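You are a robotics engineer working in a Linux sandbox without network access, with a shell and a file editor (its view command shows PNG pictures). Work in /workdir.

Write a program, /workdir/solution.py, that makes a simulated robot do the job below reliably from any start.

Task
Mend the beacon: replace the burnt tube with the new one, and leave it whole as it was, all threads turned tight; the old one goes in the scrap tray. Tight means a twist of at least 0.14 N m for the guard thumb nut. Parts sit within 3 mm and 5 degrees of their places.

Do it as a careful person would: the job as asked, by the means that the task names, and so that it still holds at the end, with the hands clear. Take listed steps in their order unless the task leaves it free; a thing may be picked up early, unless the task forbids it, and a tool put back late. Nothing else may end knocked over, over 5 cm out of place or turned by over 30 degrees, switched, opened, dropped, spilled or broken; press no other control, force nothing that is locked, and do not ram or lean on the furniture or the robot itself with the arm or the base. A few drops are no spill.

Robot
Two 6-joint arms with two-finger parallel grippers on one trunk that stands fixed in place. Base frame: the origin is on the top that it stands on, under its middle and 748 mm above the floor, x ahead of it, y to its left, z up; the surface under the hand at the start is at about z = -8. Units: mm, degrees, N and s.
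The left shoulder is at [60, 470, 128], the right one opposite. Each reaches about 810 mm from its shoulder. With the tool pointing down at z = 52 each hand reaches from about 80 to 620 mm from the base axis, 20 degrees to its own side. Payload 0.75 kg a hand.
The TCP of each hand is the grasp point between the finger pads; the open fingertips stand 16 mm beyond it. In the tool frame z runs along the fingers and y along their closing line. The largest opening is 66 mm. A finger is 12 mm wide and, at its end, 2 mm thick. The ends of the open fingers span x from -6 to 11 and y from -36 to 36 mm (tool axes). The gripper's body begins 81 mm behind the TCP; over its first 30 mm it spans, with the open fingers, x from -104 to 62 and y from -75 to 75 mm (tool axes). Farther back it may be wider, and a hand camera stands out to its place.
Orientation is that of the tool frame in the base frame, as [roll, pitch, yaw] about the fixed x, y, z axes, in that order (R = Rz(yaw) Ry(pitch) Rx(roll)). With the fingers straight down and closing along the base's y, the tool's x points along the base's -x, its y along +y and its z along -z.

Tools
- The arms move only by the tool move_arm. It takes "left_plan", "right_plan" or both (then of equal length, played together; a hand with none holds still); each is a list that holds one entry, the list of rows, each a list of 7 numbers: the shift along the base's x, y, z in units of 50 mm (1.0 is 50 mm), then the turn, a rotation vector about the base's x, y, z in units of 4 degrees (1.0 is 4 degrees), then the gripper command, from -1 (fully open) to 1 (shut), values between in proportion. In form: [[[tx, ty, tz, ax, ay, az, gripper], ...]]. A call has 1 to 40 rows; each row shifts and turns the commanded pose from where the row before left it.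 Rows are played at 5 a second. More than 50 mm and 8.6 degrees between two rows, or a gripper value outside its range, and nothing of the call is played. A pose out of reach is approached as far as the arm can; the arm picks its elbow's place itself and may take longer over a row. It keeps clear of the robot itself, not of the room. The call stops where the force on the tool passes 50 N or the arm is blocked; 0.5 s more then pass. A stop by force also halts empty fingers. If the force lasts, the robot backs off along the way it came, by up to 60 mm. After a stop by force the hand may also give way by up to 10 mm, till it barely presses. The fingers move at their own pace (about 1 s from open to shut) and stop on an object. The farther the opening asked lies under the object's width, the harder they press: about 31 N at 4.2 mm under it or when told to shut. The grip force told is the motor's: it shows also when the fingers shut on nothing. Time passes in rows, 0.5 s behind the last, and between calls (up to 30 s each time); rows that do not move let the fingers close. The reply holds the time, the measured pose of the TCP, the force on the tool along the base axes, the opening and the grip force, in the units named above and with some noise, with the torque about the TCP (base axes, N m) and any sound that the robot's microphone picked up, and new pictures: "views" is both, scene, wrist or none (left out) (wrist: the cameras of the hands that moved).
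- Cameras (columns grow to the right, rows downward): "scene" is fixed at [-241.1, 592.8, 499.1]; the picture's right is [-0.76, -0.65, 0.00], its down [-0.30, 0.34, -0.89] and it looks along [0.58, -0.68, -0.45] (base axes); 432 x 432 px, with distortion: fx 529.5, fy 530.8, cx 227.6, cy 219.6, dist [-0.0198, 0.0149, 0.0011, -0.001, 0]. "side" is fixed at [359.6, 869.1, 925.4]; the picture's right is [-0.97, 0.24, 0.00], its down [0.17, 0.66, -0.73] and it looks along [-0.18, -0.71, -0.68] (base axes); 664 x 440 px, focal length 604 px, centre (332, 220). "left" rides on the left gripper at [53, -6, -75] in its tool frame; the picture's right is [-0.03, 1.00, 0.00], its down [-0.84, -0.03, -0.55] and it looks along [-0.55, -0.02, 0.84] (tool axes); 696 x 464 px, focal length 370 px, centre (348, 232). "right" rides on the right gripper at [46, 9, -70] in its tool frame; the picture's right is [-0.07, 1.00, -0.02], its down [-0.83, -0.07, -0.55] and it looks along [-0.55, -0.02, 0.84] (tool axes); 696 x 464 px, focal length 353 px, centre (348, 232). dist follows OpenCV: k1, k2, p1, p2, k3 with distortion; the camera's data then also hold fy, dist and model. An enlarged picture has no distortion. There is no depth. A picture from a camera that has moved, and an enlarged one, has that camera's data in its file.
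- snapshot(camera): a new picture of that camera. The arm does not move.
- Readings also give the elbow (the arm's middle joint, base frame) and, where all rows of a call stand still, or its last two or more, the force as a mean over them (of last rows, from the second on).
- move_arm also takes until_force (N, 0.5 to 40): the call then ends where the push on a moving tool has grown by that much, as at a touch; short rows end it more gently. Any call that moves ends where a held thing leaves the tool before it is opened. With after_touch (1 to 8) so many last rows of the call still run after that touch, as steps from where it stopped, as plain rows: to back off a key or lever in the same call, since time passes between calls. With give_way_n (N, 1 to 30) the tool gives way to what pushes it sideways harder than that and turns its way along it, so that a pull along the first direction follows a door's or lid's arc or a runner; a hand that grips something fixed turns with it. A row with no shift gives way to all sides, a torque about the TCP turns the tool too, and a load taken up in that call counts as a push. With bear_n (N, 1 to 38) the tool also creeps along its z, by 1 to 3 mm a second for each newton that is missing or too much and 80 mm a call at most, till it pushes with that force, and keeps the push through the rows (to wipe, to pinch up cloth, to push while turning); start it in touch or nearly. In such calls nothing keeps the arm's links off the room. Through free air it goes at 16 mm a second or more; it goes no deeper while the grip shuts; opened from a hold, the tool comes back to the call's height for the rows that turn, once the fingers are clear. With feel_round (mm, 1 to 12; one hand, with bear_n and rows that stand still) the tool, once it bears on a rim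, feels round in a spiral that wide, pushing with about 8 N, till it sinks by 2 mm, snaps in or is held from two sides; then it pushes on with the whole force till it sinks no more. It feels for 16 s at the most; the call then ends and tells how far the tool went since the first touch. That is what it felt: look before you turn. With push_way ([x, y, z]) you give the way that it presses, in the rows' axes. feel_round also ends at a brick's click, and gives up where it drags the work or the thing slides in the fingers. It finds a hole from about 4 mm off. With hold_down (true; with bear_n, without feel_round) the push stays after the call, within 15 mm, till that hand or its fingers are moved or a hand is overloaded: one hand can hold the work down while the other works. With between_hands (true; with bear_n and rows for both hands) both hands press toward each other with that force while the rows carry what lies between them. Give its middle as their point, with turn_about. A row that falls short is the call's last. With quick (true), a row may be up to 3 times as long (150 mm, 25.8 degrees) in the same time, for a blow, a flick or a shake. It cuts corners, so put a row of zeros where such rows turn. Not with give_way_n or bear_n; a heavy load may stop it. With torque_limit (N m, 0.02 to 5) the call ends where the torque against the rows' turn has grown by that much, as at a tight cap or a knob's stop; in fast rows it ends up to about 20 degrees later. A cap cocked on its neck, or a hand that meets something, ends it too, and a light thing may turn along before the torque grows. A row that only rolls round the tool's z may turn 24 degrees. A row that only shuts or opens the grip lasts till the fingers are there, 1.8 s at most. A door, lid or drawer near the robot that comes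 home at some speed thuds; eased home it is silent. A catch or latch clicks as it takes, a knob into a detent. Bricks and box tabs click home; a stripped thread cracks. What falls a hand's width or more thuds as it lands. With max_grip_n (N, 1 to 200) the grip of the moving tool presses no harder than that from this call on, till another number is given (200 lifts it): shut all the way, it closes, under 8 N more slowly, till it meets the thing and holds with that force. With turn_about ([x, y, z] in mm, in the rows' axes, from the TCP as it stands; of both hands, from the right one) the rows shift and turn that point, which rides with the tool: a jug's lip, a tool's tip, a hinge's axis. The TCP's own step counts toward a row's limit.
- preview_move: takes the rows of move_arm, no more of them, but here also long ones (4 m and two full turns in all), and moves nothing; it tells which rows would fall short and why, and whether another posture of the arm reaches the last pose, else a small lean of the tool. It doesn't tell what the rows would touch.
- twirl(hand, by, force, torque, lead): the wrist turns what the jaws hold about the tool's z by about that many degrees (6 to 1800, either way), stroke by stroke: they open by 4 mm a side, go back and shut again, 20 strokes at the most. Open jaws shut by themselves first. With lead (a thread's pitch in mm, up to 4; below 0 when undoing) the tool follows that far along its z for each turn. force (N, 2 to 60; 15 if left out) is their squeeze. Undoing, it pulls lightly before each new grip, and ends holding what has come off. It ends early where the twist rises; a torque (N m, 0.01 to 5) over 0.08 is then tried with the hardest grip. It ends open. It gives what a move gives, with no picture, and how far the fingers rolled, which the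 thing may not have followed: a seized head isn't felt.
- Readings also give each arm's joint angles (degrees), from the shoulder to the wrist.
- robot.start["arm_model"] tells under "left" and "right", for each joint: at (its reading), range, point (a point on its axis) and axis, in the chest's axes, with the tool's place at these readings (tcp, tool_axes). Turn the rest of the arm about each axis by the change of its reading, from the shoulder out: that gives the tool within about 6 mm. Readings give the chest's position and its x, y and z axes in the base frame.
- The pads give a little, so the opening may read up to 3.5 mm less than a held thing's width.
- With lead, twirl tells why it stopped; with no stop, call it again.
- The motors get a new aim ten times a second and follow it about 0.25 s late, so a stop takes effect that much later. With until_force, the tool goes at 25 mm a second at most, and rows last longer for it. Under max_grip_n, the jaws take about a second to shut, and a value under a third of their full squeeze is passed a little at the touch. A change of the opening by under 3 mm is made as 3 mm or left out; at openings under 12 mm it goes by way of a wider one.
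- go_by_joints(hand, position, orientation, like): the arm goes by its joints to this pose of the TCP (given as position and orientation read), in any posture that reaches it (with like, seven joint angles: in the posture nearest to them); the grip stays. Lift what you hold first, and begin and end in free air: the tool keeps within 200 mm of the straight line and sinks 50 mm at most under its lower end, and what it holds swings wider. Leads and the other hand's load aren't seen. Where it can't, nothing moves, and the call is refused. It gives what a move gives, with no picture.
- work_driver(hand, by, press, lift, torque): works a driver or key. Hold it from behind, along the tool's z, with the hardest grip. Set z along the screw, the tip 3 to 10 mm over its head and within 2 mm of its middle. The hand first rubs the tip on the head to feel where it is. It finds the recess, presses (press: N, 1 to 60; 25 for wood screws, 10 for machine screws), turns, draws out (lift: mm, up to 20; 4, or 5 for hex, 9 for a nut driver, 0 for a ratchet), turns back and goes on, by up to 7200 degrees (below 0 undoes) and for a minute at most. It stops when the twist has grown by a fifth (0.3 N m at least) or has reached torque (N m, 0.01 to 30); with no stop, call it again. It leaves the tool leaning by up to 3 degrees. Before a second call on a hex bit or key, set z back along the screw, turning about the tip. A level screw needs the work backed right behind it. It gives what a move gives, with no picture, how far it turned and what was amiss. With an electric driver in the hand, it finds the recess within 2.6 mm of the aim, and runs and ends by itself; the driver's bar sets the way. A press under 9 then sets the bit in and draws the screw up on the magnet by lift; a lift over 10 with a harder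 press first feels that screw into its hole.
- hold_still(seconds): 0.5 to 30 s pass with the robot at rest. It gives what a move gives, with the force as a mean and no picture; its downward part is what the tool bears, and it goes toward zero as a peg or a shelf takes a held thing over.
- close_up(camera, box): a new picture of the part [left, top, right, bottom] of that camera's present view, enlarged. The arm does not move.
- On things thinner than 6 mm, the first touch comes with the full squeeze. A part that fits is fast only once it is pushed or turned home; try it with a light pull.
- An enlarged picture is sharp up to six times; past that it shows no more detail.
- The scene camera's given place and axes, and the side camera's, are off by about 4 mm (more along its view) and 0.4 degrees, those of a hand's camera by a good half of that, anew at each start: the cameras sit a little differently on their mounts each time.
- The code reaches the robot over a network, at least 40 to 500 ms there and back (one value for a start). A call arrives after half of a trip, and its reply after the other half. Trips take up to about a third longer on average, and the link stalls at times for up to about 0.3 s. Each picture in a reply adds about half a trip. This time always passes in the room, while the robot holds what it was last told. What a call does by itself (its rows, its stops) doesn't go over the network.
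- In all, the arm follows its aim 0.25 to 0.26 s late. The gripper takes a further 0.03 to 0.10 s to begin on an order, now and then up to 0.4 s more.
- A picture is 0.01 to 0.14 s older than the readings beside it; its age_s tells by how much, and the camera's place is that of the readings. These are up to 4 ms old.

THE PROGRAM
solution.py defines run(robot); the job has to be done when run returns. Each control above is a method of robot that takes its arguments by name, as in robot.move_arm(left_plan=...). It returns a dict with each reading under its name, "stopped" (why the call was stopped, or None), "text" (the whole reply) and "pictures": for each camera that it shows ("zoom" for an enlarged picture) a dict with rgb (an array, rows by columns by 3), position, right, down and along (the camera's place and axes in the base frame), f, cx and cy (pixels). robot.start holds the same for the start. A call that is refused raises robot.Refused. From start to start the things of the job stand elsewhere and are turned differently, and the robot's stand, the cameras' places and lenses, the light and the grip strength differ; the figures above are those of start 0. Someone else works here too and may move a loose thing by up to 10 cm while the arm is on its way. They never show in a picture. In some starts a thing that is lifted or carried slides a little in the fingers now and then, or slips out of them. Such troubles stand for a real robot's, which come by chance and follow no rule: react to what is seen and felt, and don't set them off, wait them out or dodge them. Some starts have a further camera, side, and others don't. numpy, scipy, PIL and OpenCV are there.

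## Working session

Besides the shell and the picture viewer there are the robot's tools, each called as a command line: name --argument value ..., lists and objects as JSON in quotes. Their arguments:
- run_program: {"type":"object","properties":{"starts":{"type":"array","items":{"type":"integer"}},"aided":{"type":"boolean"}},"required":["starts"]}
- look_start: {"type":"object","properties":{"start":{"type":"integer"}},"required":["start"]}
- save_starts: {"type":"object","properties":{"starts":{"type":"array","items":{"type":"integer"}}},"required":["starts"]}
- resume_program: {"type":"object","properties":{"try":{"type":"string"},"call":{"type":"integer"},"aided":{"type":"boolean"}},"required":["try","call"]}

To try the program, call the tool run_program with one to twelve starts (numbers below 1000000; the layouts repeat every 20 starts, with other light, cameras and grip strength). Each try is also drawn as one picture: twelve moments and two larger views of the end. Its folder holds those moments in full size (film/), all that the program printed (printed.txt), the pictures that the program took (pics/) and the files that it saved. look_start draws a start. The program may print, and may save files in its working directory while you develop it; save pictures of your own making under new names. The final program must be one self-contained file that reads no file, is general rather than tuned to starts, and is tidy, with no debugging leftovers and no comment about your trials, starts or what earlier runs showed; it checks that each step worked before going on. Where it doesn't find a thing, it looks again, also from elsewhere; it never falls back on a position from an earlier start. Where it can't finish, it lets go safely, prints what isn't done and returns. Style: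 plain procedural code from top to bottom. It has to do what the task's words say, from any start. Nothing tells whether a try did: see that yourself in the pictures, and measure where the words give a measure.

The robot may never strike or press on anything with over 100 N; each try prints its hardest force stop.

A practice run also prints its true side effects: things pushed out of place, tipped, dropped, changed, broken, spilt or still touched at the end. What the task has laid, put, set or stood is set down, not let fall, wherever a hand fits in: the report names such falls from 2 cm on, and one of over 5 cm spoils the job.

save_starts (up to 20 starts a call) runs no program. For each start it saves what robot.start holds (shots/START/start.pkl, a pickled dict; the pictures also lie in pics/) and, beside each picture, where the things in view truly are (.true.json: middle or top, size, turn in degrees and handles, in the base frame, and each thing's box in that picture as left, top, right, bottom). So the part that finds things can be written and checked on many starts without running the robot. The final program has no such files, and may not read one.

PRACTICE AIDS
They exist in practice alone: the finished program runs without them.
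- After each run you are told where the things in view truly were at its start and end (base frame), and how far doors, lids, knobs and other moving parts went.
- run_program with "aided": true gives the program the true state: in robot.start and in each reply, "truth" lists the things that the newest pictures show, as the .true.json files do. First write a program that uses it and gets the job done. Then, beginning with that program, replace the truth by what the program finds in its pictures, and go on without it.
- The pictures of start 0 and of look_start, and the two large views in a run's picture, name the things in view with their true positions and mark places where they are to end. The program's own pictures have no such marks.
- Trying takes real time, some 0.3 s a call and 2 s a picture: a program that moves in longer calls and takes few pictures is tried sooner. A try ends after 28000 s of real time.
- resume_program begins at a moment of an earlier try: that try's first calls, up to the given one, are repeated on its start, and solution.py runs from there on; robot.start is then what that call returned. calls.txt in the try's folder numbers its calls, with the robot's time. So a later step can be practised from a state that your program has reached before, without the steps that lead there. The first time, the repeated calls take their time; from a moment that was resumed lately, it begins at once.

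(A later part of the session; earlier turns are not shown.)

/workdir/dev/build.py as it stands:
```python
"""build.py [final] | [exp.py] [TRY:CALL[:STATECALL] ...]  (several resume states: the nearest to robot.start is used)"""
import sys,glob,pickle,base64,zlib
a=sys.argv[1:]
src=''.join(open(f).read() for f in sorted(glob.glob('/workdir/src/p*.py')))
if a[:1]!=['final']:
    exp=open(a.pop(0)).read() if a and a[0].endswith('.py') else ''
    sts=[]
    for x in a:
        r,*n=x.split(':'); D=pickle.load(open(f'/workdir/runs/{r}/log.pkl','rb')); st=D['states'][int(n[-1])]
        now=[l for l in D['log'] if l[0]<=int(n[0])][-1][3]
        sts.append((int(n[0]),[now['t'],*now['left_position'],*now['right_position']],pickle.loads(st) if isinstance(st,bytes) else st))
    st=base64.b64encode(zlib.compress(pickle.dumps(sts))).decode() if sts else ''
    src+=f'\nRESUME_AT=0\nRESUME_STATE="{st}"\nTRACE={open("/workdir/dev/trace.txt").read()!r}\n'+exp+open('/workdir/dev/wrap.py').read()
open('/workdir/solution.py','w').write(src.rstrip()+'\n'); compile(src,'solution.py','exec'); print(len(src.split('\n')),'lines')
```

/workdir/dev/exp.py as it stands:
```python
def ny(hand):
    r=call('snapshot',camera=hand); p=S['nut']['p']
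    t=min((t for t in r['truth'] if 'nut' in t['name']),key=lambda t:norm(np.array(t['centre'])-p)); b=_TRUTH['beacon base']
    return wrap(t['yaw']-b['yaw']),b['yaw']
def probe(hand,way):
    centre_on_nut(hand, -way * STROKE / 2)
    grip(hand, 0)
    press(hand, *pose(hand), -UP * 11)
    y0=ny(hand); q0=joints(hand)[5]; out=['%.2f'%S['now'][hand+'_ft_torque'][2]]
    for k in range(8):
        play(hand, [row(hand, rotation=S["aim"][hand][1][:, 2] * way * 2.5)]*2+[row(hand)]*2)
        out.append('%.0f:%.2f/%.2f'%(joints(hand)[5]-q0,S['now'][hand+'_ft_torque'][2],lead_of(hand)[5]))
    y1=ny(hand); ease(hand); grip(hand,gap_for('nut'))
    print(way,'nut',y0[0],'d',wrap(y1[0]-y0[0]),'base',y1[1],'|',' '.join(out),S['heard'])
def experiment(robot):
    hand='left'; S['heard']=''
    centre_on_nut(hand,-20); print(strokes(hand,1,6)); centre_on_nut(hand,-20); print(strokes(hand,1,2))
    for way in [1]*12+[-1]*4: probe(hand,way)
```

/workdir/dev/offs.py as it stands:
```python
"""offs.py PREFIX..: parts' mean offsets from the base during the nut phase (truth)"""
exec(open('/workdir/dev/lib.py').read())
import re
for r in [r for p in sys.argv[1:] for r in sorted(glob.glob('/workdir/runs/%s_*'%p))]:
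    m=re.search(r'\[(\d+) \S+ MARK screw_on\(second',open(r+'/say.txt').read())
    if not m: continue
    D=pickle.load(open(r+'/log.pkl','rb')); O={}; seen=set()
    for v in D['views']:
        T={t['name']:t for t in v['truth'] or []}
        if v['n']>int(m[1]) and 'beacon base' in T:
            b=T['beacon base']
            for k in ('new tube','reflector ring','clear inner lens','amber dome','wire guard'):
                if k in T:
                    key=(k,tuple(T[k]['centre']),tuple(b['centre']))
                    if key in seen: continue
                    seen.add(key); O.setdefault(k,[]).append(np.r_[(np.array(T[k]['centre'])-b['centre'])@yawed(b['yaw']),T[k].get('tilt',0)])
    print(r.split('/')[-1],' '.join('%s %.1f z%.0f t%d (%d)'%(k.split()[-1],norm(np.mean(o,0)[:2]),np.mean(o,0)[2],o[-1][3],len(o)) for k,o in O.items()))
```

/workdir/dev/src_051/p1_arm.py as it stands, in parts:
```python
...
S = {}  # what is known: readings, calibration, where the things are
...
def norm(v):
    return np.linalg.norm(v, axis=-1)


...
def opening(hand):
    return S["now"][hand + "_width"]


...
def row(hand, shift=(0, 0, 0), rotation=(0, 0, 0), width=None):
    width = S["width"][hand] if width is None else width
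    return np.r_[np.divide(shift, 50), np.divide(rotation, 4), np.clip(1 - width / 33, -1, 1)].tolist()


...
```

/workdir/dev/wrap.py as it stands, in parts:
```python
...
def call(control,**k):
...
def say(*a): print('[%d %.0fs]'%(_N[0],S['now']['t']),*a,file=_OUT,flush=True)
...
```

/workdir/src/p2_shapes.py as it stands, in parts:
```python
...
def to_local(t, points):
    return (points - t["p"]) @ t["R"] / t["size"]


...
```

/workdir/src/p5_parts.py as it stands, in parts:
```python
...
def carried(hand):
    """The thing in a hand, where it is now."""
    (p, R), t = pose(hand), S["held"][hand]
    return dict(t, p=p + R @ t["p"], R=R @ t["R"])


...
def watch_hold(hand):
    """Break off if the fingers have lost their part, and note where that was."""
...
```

run_program --starts '[121,122,123,124,125,126,127,128,129,130,131,132]' --aided true

```text
start 121: the program ran to its end; ended at 1864 s after 1205 calls; force stops 0; side effects: none; picture: runs/053_start121/film.png
truly, at the start (base frame, mm): beacon base middle [228.0, -30.0, 27.0], turned -59.0 degrees; new tube middle [269.0, 100.0, 14.0], turned -37.0 degrees; amber dome middle [228.0, -30.0, 69.0], turned -59.0 degrees; wire guard middle [228.0, -30.0, 82.0], turned -59.0 degrees; guard thumb nut middle [199.0, 20.0, 46.0], turned -59.0 degrees; guard thumb nut middle [258.0, -80.0, 46.0], turned -59.0 degrees; scrap top [277.0, -273.0, 3.0], turned -95.0 degrees; leaflet middle [478.0, 108.0, 141.0], turned -92.0 degrees; scrap tray middle [277.0, -273.0, 16.0], turned -95.0 degrees; alarm clock middle [495.0, -515.0, 72.0], turned -116.0 degrees; spare tube holder middle [266.0, 338.0, 9.0], turned -55.0 degrees
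truly, at the end (base frame, mm): beacon base middle [223.0, -34.0, 27.0], turned -62.0 degrees; new tube middle [223.0, -34.0, 52.0], turned -62.0 degrees; reflector ring middle [223.0, -34.0, 43.0], turned -71.0 degrees; amber dome middle [222.0, -33.0, 69.0], turned -62.0 degrees; wire guard middle [222.0, -35.0, 82.0], turned -63.0 degrees; guard thumb nut middle [196.0, 17.0, 46.0], turned 52.0 degrees; guard thumb nut middle [249.0, -86.0, 46.0], turned 34.0 degrees; burnt tube middle [285.0, -266.0, 29.0], turned 139.0 degrees; scrap top [277.0, -273.0, 3.0], turned -95.0 degrees; scrap tray middle [277.0, -273.0, 16.0], turned -95.0 degrees; spare tube holder middle [266.0, 338.0, 9.0], turned -55.0 degrees; fuse bin middle [444.0, 512.0, 64.0], turned -108.0 degrees; alarm clock middle [495.0, -515.0, 72.0], turned -116.0 degrees; leaflet middle [478.0, 108.0, 141.0], turned -92.0 degrees

start 122: the program ran to its end; ended at 1701 s after 1227 calls; force stops 0; side effects: none; picture: runs/053_start122/film.png
truly, at the start (base frame, mm): beacon base middle [157.0, 206.0, 25.0], turned -96.0 degrees; new tube middle [433.0, 438.0, 13.0], turned -145.0 degrees; amber dome middle [157.0, 206.0, 67.0], turned -96.0 degrees; wire guard middle [157.0, 206.0, 80.0], turned -96.0 degrees; guard thumb nut middle [163.0, 263.0, 46.0], turned 36.0 degrees; guard thumb nut middle [152.0, 148.0, 46.0], turned 144.0 degrees; scrap top [406.0, -192.0, 2.0], turned -71.0 degrees; alarm clock middle [652.0, -440.0, 75.0], turned -127.0 degrees; spare tube holder middle [334.0, 418.0, 7.0], turned -121.0 degrees; scrap tray middle [406.0, -192.0, 17.0], turned -71.0 degrees; fuse bin middle [490.0, 631.0, 65.0], turned -90.0 degrees; leaflet middle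 [521.0, 130.0, 134.0], turned -86.0 degrees
truly, at the end (base frame, mm): beacon base middle [164.0, 205.0, 25.0], turned -99.0 degrees; new tube middle [164.0, 205.0, 50.0], turned -99.0 degrees; amber dome middle [165.0, 206.0, 67.0], turned -99.0 degrees; wire guard middle [165.0, 205.0, 80.0], turned -99.0 degrees; guard thumb nut middle [173.0, 262.0, 45.0], turned 127.0 degrees; guard thumb nut middle [155.0, 149.0, 45.0], turned -133.0 degrees; burnt tube middle [414.0, -185.0, 29.0], turned 71.0 degrees; scrap top [408.0, -192.0, 2.0], turned -71.0 degrees; spare tube holder middle [334.0, 418.0, 7.0], turned -121.0 degrees; scrap tray middle [408.0, -192.0, 17.0], turned -71.0 degrees; leaflet middle [521.0, 130.0, 134.0], turned -86.0 degrees; fuse bin middle [490.0, 631.0, 65.0], turned -90.0 degrees; alarm clock middle [652.0, -440.0, 75.0], turned -127.0 degrees

start 123: the program ran to its end; ended at 1511 s after 1109 calls; force stops 0; side effects: none; picture: runs/053_start123/film.png
truly, at the start (base frame, mm): beacon base middle [241.0, 7.0, 22.0], turned -76.0 degrees; new tube middle [161.0, 276.0, 10.0], turned -156.0 degrees; amber dome middle [241.0, 6.0, 66.0], turned -76.0 degrees; wire guard middle [241.0, 7.0, 79.0], turned -76.0 degrees; guard thumb nut middle [226.0, 65.0, 44.0], turned 96.0 degrees; guard thumb nut middle [255.0, -51.0, 44.0], turned -10.0 degrees; scrap top [284.0, -259.0, -2.0], turned -95.0 degrees; scrap tray middle [284.0, -259.0, 13.0], turned -95.0 degrees; leaflet middle [469.0, 81.0, 121.0], turned -99.0 degrees; spare tube holder middle [304.0, 351.0, 33.0], turned -93.0 degrees; alarm clock middle [431.0, -556.0, 73.0], turned -159.0 degrees
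truly, at the end (base frame, mm): beacon base middle [238.0, 3.0, 22.0], turned -77.0 degrees; new tube middle [238.0, 3.0, 48.0], turned -77.0 degrees; amber dome middle [237.0, 5.0, 66.0], turned -76.0 degrees; wire guard middle [238.0, 3.0, 79.0], turned -78.0 degrees; guard thumb nut middle [224.0, 62.0, 43.0], turned 5.0 degrees; guard thumb nut middle [251.0, -55.0, 43.0], turned -3.0 degrees; burnt tube middle [265.0, -270.0, 14.0], turned 172.0 degrees; scrap top [283.0, -259.0, -2.0], turned -95.0 degrees; spare tube holder middle [304.0, 351.0, 33.0], turned -93.0 degrees; scrap tray middle [283.0, -259.0, 13.0], turned -95.0 degrees; alarm clock middle [431.0, -556.0, 73.0], turned -159.0 degrees; fuse bin middle [537.0, 514.0, 54.0], turned -95.0 degrees; leaflet middle [469.0, 81.0, 121.0], turned -99.0 degrees

start 124: the program ran to its end; ended at 1942 s after 1289 calls; force stops 0; side effects: none; picture: runs/053_start124/film.png
truly, at the start (base frame, mm): beacon base middle [151.0, 179.0, 25.0], turned -29.0 degrees; new tube middle [275.0, 252.0, 12.0], turned -81.0 degrees; amber dome middle [151.0, 179.0, 68.0], turned -29.0 degrees; wire guard middle [151.0, 179.0, 81.0], turned -29.0 degrees; guard thumb nut middle [100.0, 207.0, 46.0], turned -173.0 degrees; guard thumb nut middle [202.0, 150.0, 46.0], turned 95.0 degrees; scrap top [354.0, -195.0, 1.0], turned -94.0 degrees; spare tube holder middle [247.0, 396.0, 7.0], turned -123.0 degrees; alarm clock middle [662.0, -427.0, 71.0], turned -59.0 degrees; leaflet middle [463.0, 181.0, 126.0], turned -75.0 degrees; scrap tray middle [354.0, -195.0, 15.0], turned -94.0 degrees; fuse bin middle [355.0, 619.0, 58.0], turned -77.0 degrees
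truly, at the end (base frame, mm): beacon base middle [178.0, 210.0, 25.0], turned -37.0 degrees; new tube middle [178.0, 210.0, 50.0], turned -37.0 degrees; amber dome middle [178.0, 210.0, 68.0], turned -37.0 degrees; wire guard middle [179.0, 210.0, 81.0], turned -37.0 degrees; guard thumb nut middle [131.0, 245.0, 45.0], turned -154.0 degrees; guard thumb nut middle [225.0, 175.0, 45.0], turned -105.0 degrees; burnt tube middle [332.0, -203.0, 16.0], turned 122.0 degrees; scrap top [355.0, -195.0, 1.0], turned -94.0 degrees; spare tube holder middle [247.0, 396.0, 7.0], turned -123.0 degrees; leaflet middle [463.0, 181.0, 126.0], turned -75.0 degrees; scrap tray middle [355.0, -195.0, 15.0], turned -94.0 degrees; fuse bin middle [355.0, 619.0, 58.0], turned -77.0 degrees

start 125: the program ran to its end; ended at 2245 s after 1338 calls; force stops 0; side effects: none; picture: runs/053_start125/film.png
truly, at the start (base frame, mm): beacon base middle [249.0, 62.0, 20.0], turned -127.0 degrees; new tube middle [403.0, 135.0, 8.0], turned -33.0 degrees; amber dome middle [249.0, 62.0, 64.0], turned -127.0 degrees; wire guard middle [249.0, 62.0, 77.0], turned -127.0 degrees; guard thumb nut middle [286.0, 109.0, 42.0], turned 128.0 degrees; guard thumb nut middle [213.0, 15.0, 42.0], turned 9.0 degrees; scrap top [362.0, -290.0, -4.0], turned -95.0 degrees; spare tube holder middle [392.0, 253.0, 2.0], turned -88.0 degrees; leaflet middle [577.0, 49.0, 117.0], turned -87.0 degrees; scrap tray middle [362.0, -290.0, 10.0], turned -95.0 degrees; fuse bin middle [573.0, 527.0, 60.0], turned -80.0 degrees
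truly, at the end (base frame, mm): beacon base middle [244.0, 69.0, 20.0], turned -129.0 degrees; new tube middle [244.0, 69.0, 46.0], turned -129.0 degrees; amber dome middle [245.0, 67.0, 64.0], turned -128.0 degrees; wire guard middle [245.0, 69.0, 77.0], turned -129.0 degrees; guard thumb nut middle [282.0, 116.0, 41.0], turned 175.0 degrees; guard thumb nut middle [207.0, 23.0, 41.0], turned -109.0 degrees; burnt tube middle [362.0, -280.0, 23.0], turned -26.0 degrees; scrap top [363.0, -290.0, -4.0], turned -95.0 degrees; scrap tray middle [363.0, -290.0, 10.0], turned -95.0 degrees; spare tube holder middle [392.0, 253.0, 2.0], turned -88.0 degrees; fuse bin middle [573.0, 527.0, 60.0], turned -80.0 degrees

start 126: the program ran to its end; ended at 1678 s after 1184 calls; force stops 0; side effects: none; picture: runs/053_start126/film.png
truly, at the start (base frame, mm): beacon base middle [175.0, 117.0, 25.0], turned -92.0 degrees; new tube middle [349.0, 322.0, 12.0], turned 132.0 degrees; amber dome middle [175.0, 117.0, 69.0], turned -92.0 degrees; wire guard middle [175.0, 117.0, 82.0], turned -92.0 degrees; guard thumb nut middle [177.0, 177.0, 46.0], turned -92.0 degrees; guard thumb nut middle [172.0, 57.0, 47.0], turned 20.0 degrees; scrap top [215.0, -211.0, 0.0], turned 97.0 degrees; alarm clock middle [464.0, -557.0, 73.0], turned -57.0 degrees; spare tube holder middle [335.0, 176.0, 6.0], turned -125.0 degrees; leaflet middle [453.0, -165.0, 128.0], turned -101.0 degrees; scrap tray middle [215.0, -211.0, 14.0], turned 97.0 degrees; fuse bin middle [519.0, 437.0, 54.0], turned -85.0 degrees
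truly, at the end (base frame, mm): beacon base middle [165.0, 117.0, 25.0], turned -90.0 degrees; new tube middle [165.0, 117.0, 51.0], turned -90.0 degrees; amber dome middle [166.0, 118.0, 69.0], turned -91.0 degrees; wire guard middle [165.0, 117.0, 82.0], turned -90.0 degrees; guard thumb nut middle [165.0, 177.0, 46.0], turned -77.0 degrees; guard thumb nut middle [164.0, 57.0, 46.0], turned -121.0 degrees; burnt tube middle [220.0, -233.0, 16.0], turned -30.0 degrees; scrap top [215.0, -210.0, 0.0], turned 97.0 degrees; leaflet middle [453.0, -165.0, 128.0], turned -101.0 degrees; scrap tray middle [215.0, -210.0, 14.0], turned 97.0 degrees; fuse bin middle [519.0, 437.0, 54.0], turned -85.0 degrees; spare tube holder middle [335.0, 176.0, 6.0], turned -125.0 degrees; alarm clock middle [464.0, -557.0, 73.0], turned -57.0 degrees

start 127: the program ran to its end; ended at 1765 s after 1232 calls; force stops 0; side effects: none; picture: runs/053_start127/film.png
truly, at the start (base frame, mm): beacon base middle [150.0, 5.0, 24.0], turned -89.0 degrees; new tube middle [208.0, 335.0, 11.0], turned -176.0 degrees; amber dome middle [150.0, 5.0, 66.0], turned -89.0 degrees; wire guard middle [150.0, 5.0, 80.0], turned -89.0 degrees; guard thumb nut middle [149.0, 64.0, 44.0], turned -89.0 degrees; guard thumb nut middle [150.0, -53.0, 44.0], turned 51.0 degrees; scrap top [259.0, -253.0, 0.0], turned -105.0 degrees; leaflet middle [471.0, 151.0, 135.0], turned -96.0 degrees; scrap tray middle [259.0, -253.0, 13.0], turned -105.0 degrees; spare tube holder middle [312.0, 406.0, 34.0], turned 140.0 degrees; alarm clock middle [483.0, -538.0, 67.0], turned -127.0 degrees
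truly, at the end (base frame, mm): beacon base middle [142.0, 7.0, 24.0], turned -104.0 degrees; new tube middle [142.0, 7.0, 49.0], turned -104.0 degrees; amber dome middle [143.0, 7.0, 66.0], turned -103.0 degrees; wire guard middle [143.0, 7.0, 80.0], turned -104.0 degrees; guard thumb nut middle [156.0, 64.0, 44.0], turned 44.0 degrees; burnt tube middle [255.0, -277.0, 15.0], turned -33.0 degrees; scrap top [260.0, -251.0, 0.0], turned -105.0 degrees; spare tube holder middle [312.0, 406.0, 34.0], turned 140.0 degrees; scrap tray middle [260.0, -251.0, 13.0], turned -105.0 degrees; leaflet middle [471.0, 151.0, 135.0], turned -96.0 degrees; fuse bin middle [477.0, 582.0, 63.0], turned -102.0 degrees; alarm clock middle [483.0, -538.0, 67.0], turned -127.0 degrees

start 128: the program ran to its end; ended at 1795 s after 1129 calls; force stops 0; side effects: none; picture: runs/053_start128/film.png
truly, at the start (base frame, mm): beacon base middle [245.0, 81.0, 18.0], turned -133.0 degrees; new tube middle [260.0, 217.0, 6.0], turned 60.0 degrees; amber dome middle [245.0, 81.0, 60.0], turned -133.0 degrees; wire guard middle [245.0, 81.0, 73.0], turned -133.0 degrees; guard thumb nut middle [285.0, 123.0, 38.0], turned -133.0 degrees; guard thumb nut middle [205.0, 39.0, 39.0], turned 12.0 degrees; scrap top [359.0, -205.0, -5.0], turned -88.0 degrees; scrap tray middle [359.0, -205.0, 10.0], turned -88.0 degrees; leaflet middle [550.0, 124.0, 128.0], turned -94.0 degrees; spare tube holder middle [374.0, 439.0, 0.0], turned -133.0 degrees; alarm clock middle [633.0, -385.0, 71.0], turned -93.0 degrees
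truly, at the end (base frame, mm): beacon base middle [248.0, 104.0, 18.0], turned -167.0 degrees; new tube middle [248.0, 104.0, 43.0], turned -167.0 degrees; amber dome middle [248.0, 104.0, 60.0], turned -167.0 degrees; wire guard middle [248.0, 103.0, 73.0], turned -167.0 degrees; guard thumb nut middle [305.0, 117.0, 38.0], turned 164.0 degrees; guard thumb nut middle [192.0, 91.0, 38.0], turned 160.0 degrees; burnt tube middle [361.0, -198.0, 22.0], turned 48.0 degrees; scrap top [360.0, -205.0, -5.0], turned -88.0 degrees; spare tube holder middle [374.0, 439.0, 0.0], turned -133.0 degrees; scrap tray middle [360.0, -205.0, 10.0], turned -88.0 degrees; leaflet middle [550.0, 124.0, 128.0], turned -94.0 degrees; fuse bin middle [534.0, 586.0, 49.0], turned -48.0 degrees; alarm clock middle [633.0, -385.0, 71.0], turned -93.0 degrees

start 129: the program ran to its end; ended at 1927 s after 1373 calls; force stops 0; side effects: none; picture: runs/053_start129/film.png
truly, at the start (base frame, mm): beacon base middle [133.0, 111.0, 25.0], turned -99.0 degrees; new tube middle [262.0, -77.0, 13.0], turned -159.0 degrees; amber dome middle [133.0, 111.0, 67.0], turned -99.0 degrees; wire guard middle [133.0, 111.0, 81.0], turned -99.0 degrees; guard thumb nut middle [142.0, 168.0, 46.0], turned 169.0 degrees; guard thumb nut middle [124.0, 54.0, 45.0], turned -99.0 degrees; scrap top [146.0, -209.0, 2.0], turned -74.0 degrees; alarm clock middle [423.0, -662.0, 80.0], turned -113.0 degrees; leaflet middle [476.0, -161.0, 127.0], turned -95.0 degrees; spare tube holder middle [352.0, 215.0, 7.0], turned -148.0 degrees; fuse bin middle [527.0, 412.0, 63.0], turned -102.0 degrees; scrap tray middle [146.0, -209.0, 14.0], turned -74.0 degrees
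truly, at the end (base frame, mm): beacon base middle [128.0, 118.0, 25.0], turned -91.0 degrees; new tube middle [128.0, 118.0, 50.0], turned -91.0 degrees; amber dome middle [127.0, 119.0, 67.0], turned -90.0 degrees; wire guard middle [129.0, 117.0, 80.0], turned -91.0 degrees; guard thumb nut middle [129.0, 175.0, 45.0], turned 67.0 degrees; guard thumb nut middle [127.0, 60.0, 45.0], turned -149.0 degrees; burnt tube middle [131.0, -212.0, 16.0], turned -92.0 degrees; scrap top [146.0, -208.0, 2.0], turned -74.0 degrees; leaflet middle [476.0, -161.0, 127.0], turned -95.0 degrees; fuse bin middle [527.0, 412.0, 63.0], turned -102.0 degrees; spare tube holder middle [352.0, 215.0, 7.0], turned -148.0 degrees; scrap tray middle [146.0, -208.0, 14.0], turned -74.0 degrees; alarm clock middle [423.0, -662.0, 80.0], turned -113.0 degrees

start 130: the program ran to its end; ended at 1981 s after 1254 calls; force stops 0; side effects: none; picture: runs/053_start130/film.png
truly, at the start (base frame, mm): beacon base middle [286.0, 94.0, 27.0], turned -119.0 degrees; new tube middle [292.0, 230.0, 14.0], turned -39.0 degrees; amber dome middle [286.0, 92.0, 73.0], turned -119.0 degrees; wire guard middle [286.0, 94.0, 87.0], turned -119.0 degrees; guard thumb nut middle [316.0, 148.0, 49.0], turned -119.0 degrees; guard thumb nut middle [255.0, 40.0, 50.0], turned -165.0 degrees; scrap top [229.0, -145.0, 2.0], turned -171.0 degrees; leaflet middle [512.0, -22.0, 139.0], turned -107.0 degrees; spare tube holder middle [380.0, 284.0, 8.0], turned -45.0 degrees; scrap tray middle [229.0, -145.0, 14.0], turned -171.0 degrees
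truly, at the end (base frame, mm): beacon base middle [283.0, 97.0, 27.0], turned -108.0 degrees; new tube middle [283.0, 97.0, 54.0], turned -108.0 degrees; amber dome middle [281.0, 97.0, 73.0], turned -106.0 degrees; wire guard middle [283.0, 96.0, 87.0], turned -109.0 degrees; guard thumb nut middle [303.0, 156.0, 49.0], turned -104.0 degrees; guard thumb nut middle [264.0, 38.0, 49.0], turned -95.0 degrees; burnt tube middle [227.0, -140.0, 30.0], turned 14.0 degrees; scrap top [229.0, -145.0, 2.0], turned -171.0 degrees; spare tube holder middle [380.0, 284.0, 8.0], turned -45.0 degrees; alarm clock middle [426.0, -568.0, 76.0], turned -172.0 degrees; scrap tray middle [229.0, -145.0, 14.0], turned -171.0 degrees; fuse bin middle [634.0, 415.0, 61.0], turned -82.0 degrees; leaflet middle [512.0, -22.0, 139.0], turned -107.0 degrees

start 131: the program ran to its end; ended at 1533 s after 1100 calls; force stops 0; side effects: none; picture: runs/053_start131/film.png
truly, at the start (base frame, mm): beacon base middle [186.0, 166.0, 24.0], turned -29.0 degrees; new tube middle [338.0, 208.0, 11.0], turned 32.0 degrees; amber dome middle [186.0, 166.0, 67.0], turned -29.0 degrees; wire guard middle [186.0, 166.0, 81.0], turned -29.0 degrees; guard thumb nut middle [134.0, 195.0, 46.0], turned 172.0 degrees; guard thumb nut middle [238.0, 137.0, 45.0], turned 85.0 degrees; scrap top [249.0, -52.0, 0.0], turned -121.0 degrees; alarm clock middle [438.0, -503.0, 68.0], turned -100.0 degrees; spare tube holder middle [365.0, 357.0, 6.0], turned -71.0 degrees; fuse bin middle [562.0, 530.0, 59.0], turned -97.0 degrees
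truly, at the end (base frame, mm): beacon base middle [189.0, 171.0, 24.0], turned -31.0 degrees; new tube middle [189.0, 171.0, 50.0], turned -31.0 degrees; amber dome middle [189.0, 172.0, 67.0], turned -31.0 degrees; wire guard middle [189.0, 172.0, 81.0], turned -31.0 degrees; guard thumb nut middle [138.0, 202.0, 45.0], turned 174.0 degrees; guard thumb nut middle [240.0, 140.0, 45.0], turned -90.0 degrees; burnt tube middle [256.0, -56.0, 27.0], turned 111.0 degrees; scrap top [250.0, -52.0, 0.0], turned -121.0 degrees; spare tube holder middle [365.0, 357.0, 6.0], turned -71.0 degrees; alarm clock middle [438.0, -503.0, 68.0], turned -100.0 degrees; fuse bin middle [562.0, 530.0, 59.0], turned -97.0 degrees; scrap tray middle [250.0, -52.0, 13.0], turned -121.0 degrees

start 132: the program ran to its end; ended at 2215 s after 1439 calls; force stops 0; side effects: none; picture: runs/053_start132/film.png
truly, at the start (base frame, mm): beacon base middle [226.0, 201.0, 22.0], turned -91.0 degrees; new tube middle [234.0, 480.0, 9.0], turned 42.0 degrees; amber dome middle [226.0, 201.0, 64.0], turned -91.0 degrees; wire guard middle [226.0, 201.0, 78.0], turned -91.0 degrees; guard thumb nut middle [228.0, 260.0, 42.0], turned -91.0 degrees; guard thumb nut middle [225.0, 143.0, 44.0], turned -55.0 degrees; scrap top [193.0, 9.0, -2.0], turned -158.0 degrees; spare tube holder middle [290.0, 399.0, 32.0], turned -138.0 degrees; alarm clock middle [649.0, -322.0, 75.0], turned -82.0 degrees; fuse bin middle [440.0, 617.0, 54.0], turned -95.0 degrees; leaflet middle [513.0, 115.0, 123.0], turned -77.0 degrees
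truly, at the end (base frame, mm): beacon base middle [238.0, 202.0, 22.0], turned -101.0 degrees; new tube middle [238.0, 202.0, 47.0], turned -101.0 degrees; amber dome middle [237.0, 201.0, 64.0], turned -101.0 degrees; wire guard middle [239.0, 201.0, 78.0], turned -101.0 degrees; guard thumb nut middle [250.0, 260.0, 42.0], turned -14.0 degrees; guard thumb nut middle [227.0, 145.0, 42.0], turned -157.0 degrees; burnt tube middle [170.0, -3.0, 13.0], turned 168.0 degrees; scrap top [193.0, 9.0, -2.0], turned -158.0 degrees; spare tube holder middle [290.0, 399.0, 32.0], turned -138.0 degrees; fuse bin middle [440.0, 617.0, 54.0], turned -95.0 degrees; leaflet middle [513.0, 115.0, 123.0], turned -77.0 degrees; alarm clock middle [649.0, -322.0, 75.0], turned -82.0 degrees
```

```bash
cd /workdir; cp -r src dev/src_053; python dev/offs.py 053 | cut -c1-200 | tail -14; cat > dev/drop2.py <<'E'

_play1=play; _begin1=begin_hold; _plan={}
def begin_hold(hand,name,t,hand_pose=None):
    _begin1(hand,name,t,hand_pose); rg=np.random.RandomState(int(S['now']['t']*1000)%2**31)
    _plan[hand]=[rg.uniform(15,330) if rg.rand()<(0.06 if 'nut' in name else 0.22) else 1e9]
def play(hand,rows,**o):
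    if hand in S['held'] and not o:
        run=np.cumsum(50*norm(np.array(rows)[:,:3]))
        if run[-1]>_plan[hand][0] and run[-1]>25:
            i=int(np.searchsorted(run,_plan[hand][0])); _plan[hand][0]=1e9; name=S['held'][hand]['name']
            _play1(hand,rows[:i+1]); t=carried(hand)
            say('DROP',name,t['p'],to_local(S['base'],t['p'])); print('DROP',name,end='; ')
            call('move_arm',**{hand+'_plan':[[row(hand,width=min(66,opening(hand)+12))]*4+[row(hand)]*7]}); watch_hold(hand)
            return _play1(hand,rows[i+1:])
        _plan[hand][0]-=run[-1]
    return _play1(hand,rows,**o)
E
python dev/build.py dev/drop2.py
```

```text
053_start121 tube 0.0 z25 t0 (5) ring 0.3 z16 t0 (6) dome 0.9 z42 t0 (9) guard 1.1 z55 t0 (8)
053_start122 tube 0.0 z25 t0 (7) ring 0.3 z16 t0 (9) lens 0.5 z35 t0 (8) dome 1.5 z42 t0 (10) guard 0.6 z55 t0 (10)
053_start123 tube 0.1 z26 t0 (8) dome 1.3 z44 t0 (9) guard 0.8 z57 t0 (10)
053_start124 tube 0.0 z25 t0 (13) lens 0.5 z36 t0 (20) dome 0.3 z43 t0 (19) guard 0.9 z56 t0 (22)
053_start125 tube 0.0 z26 t0 (8) dome 1.6 z44 t0 (12) guard 0.7 z57 t0 (13)
053_start126 tube 0.0 z26 t0 (10) dome 0.2 z44 t0 (12) guard 0.9 z57 t0 (15)
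053_start127 tube 0.0 z25 t0 (15) dome 0.5 z42 t0 (20) guard 0.9 z56 t0 (21)
053_start128 tube 0.1 z25 t0 (12) ring 0.3 z16 t0 (15) dome 0.7 z42 t0 (15) guard 0.5 z55 t0 (14)
053_start129 tube 0.0 z25 t0 (10) dome 1.4 z42 t0 (15) guard 1.1 z56 t0 (18)
053_start130 tube 0.0 z27 t0 (9) ring 0.8 z18 t0 (13) dome 1.9 z46 t0 (14) guard 0.8 z60 t0 (12)
053_start131 tube 0.2 z26 t0 (4) dome 0.6 z43 t0 (6) guard 1.6 z57 t0 (6)
053_start132 tube 0.0 z25 t0 (5) dome 0.6 z42 t0 (7) guard 1.0 z56 t0 (9)
2287 lines
```

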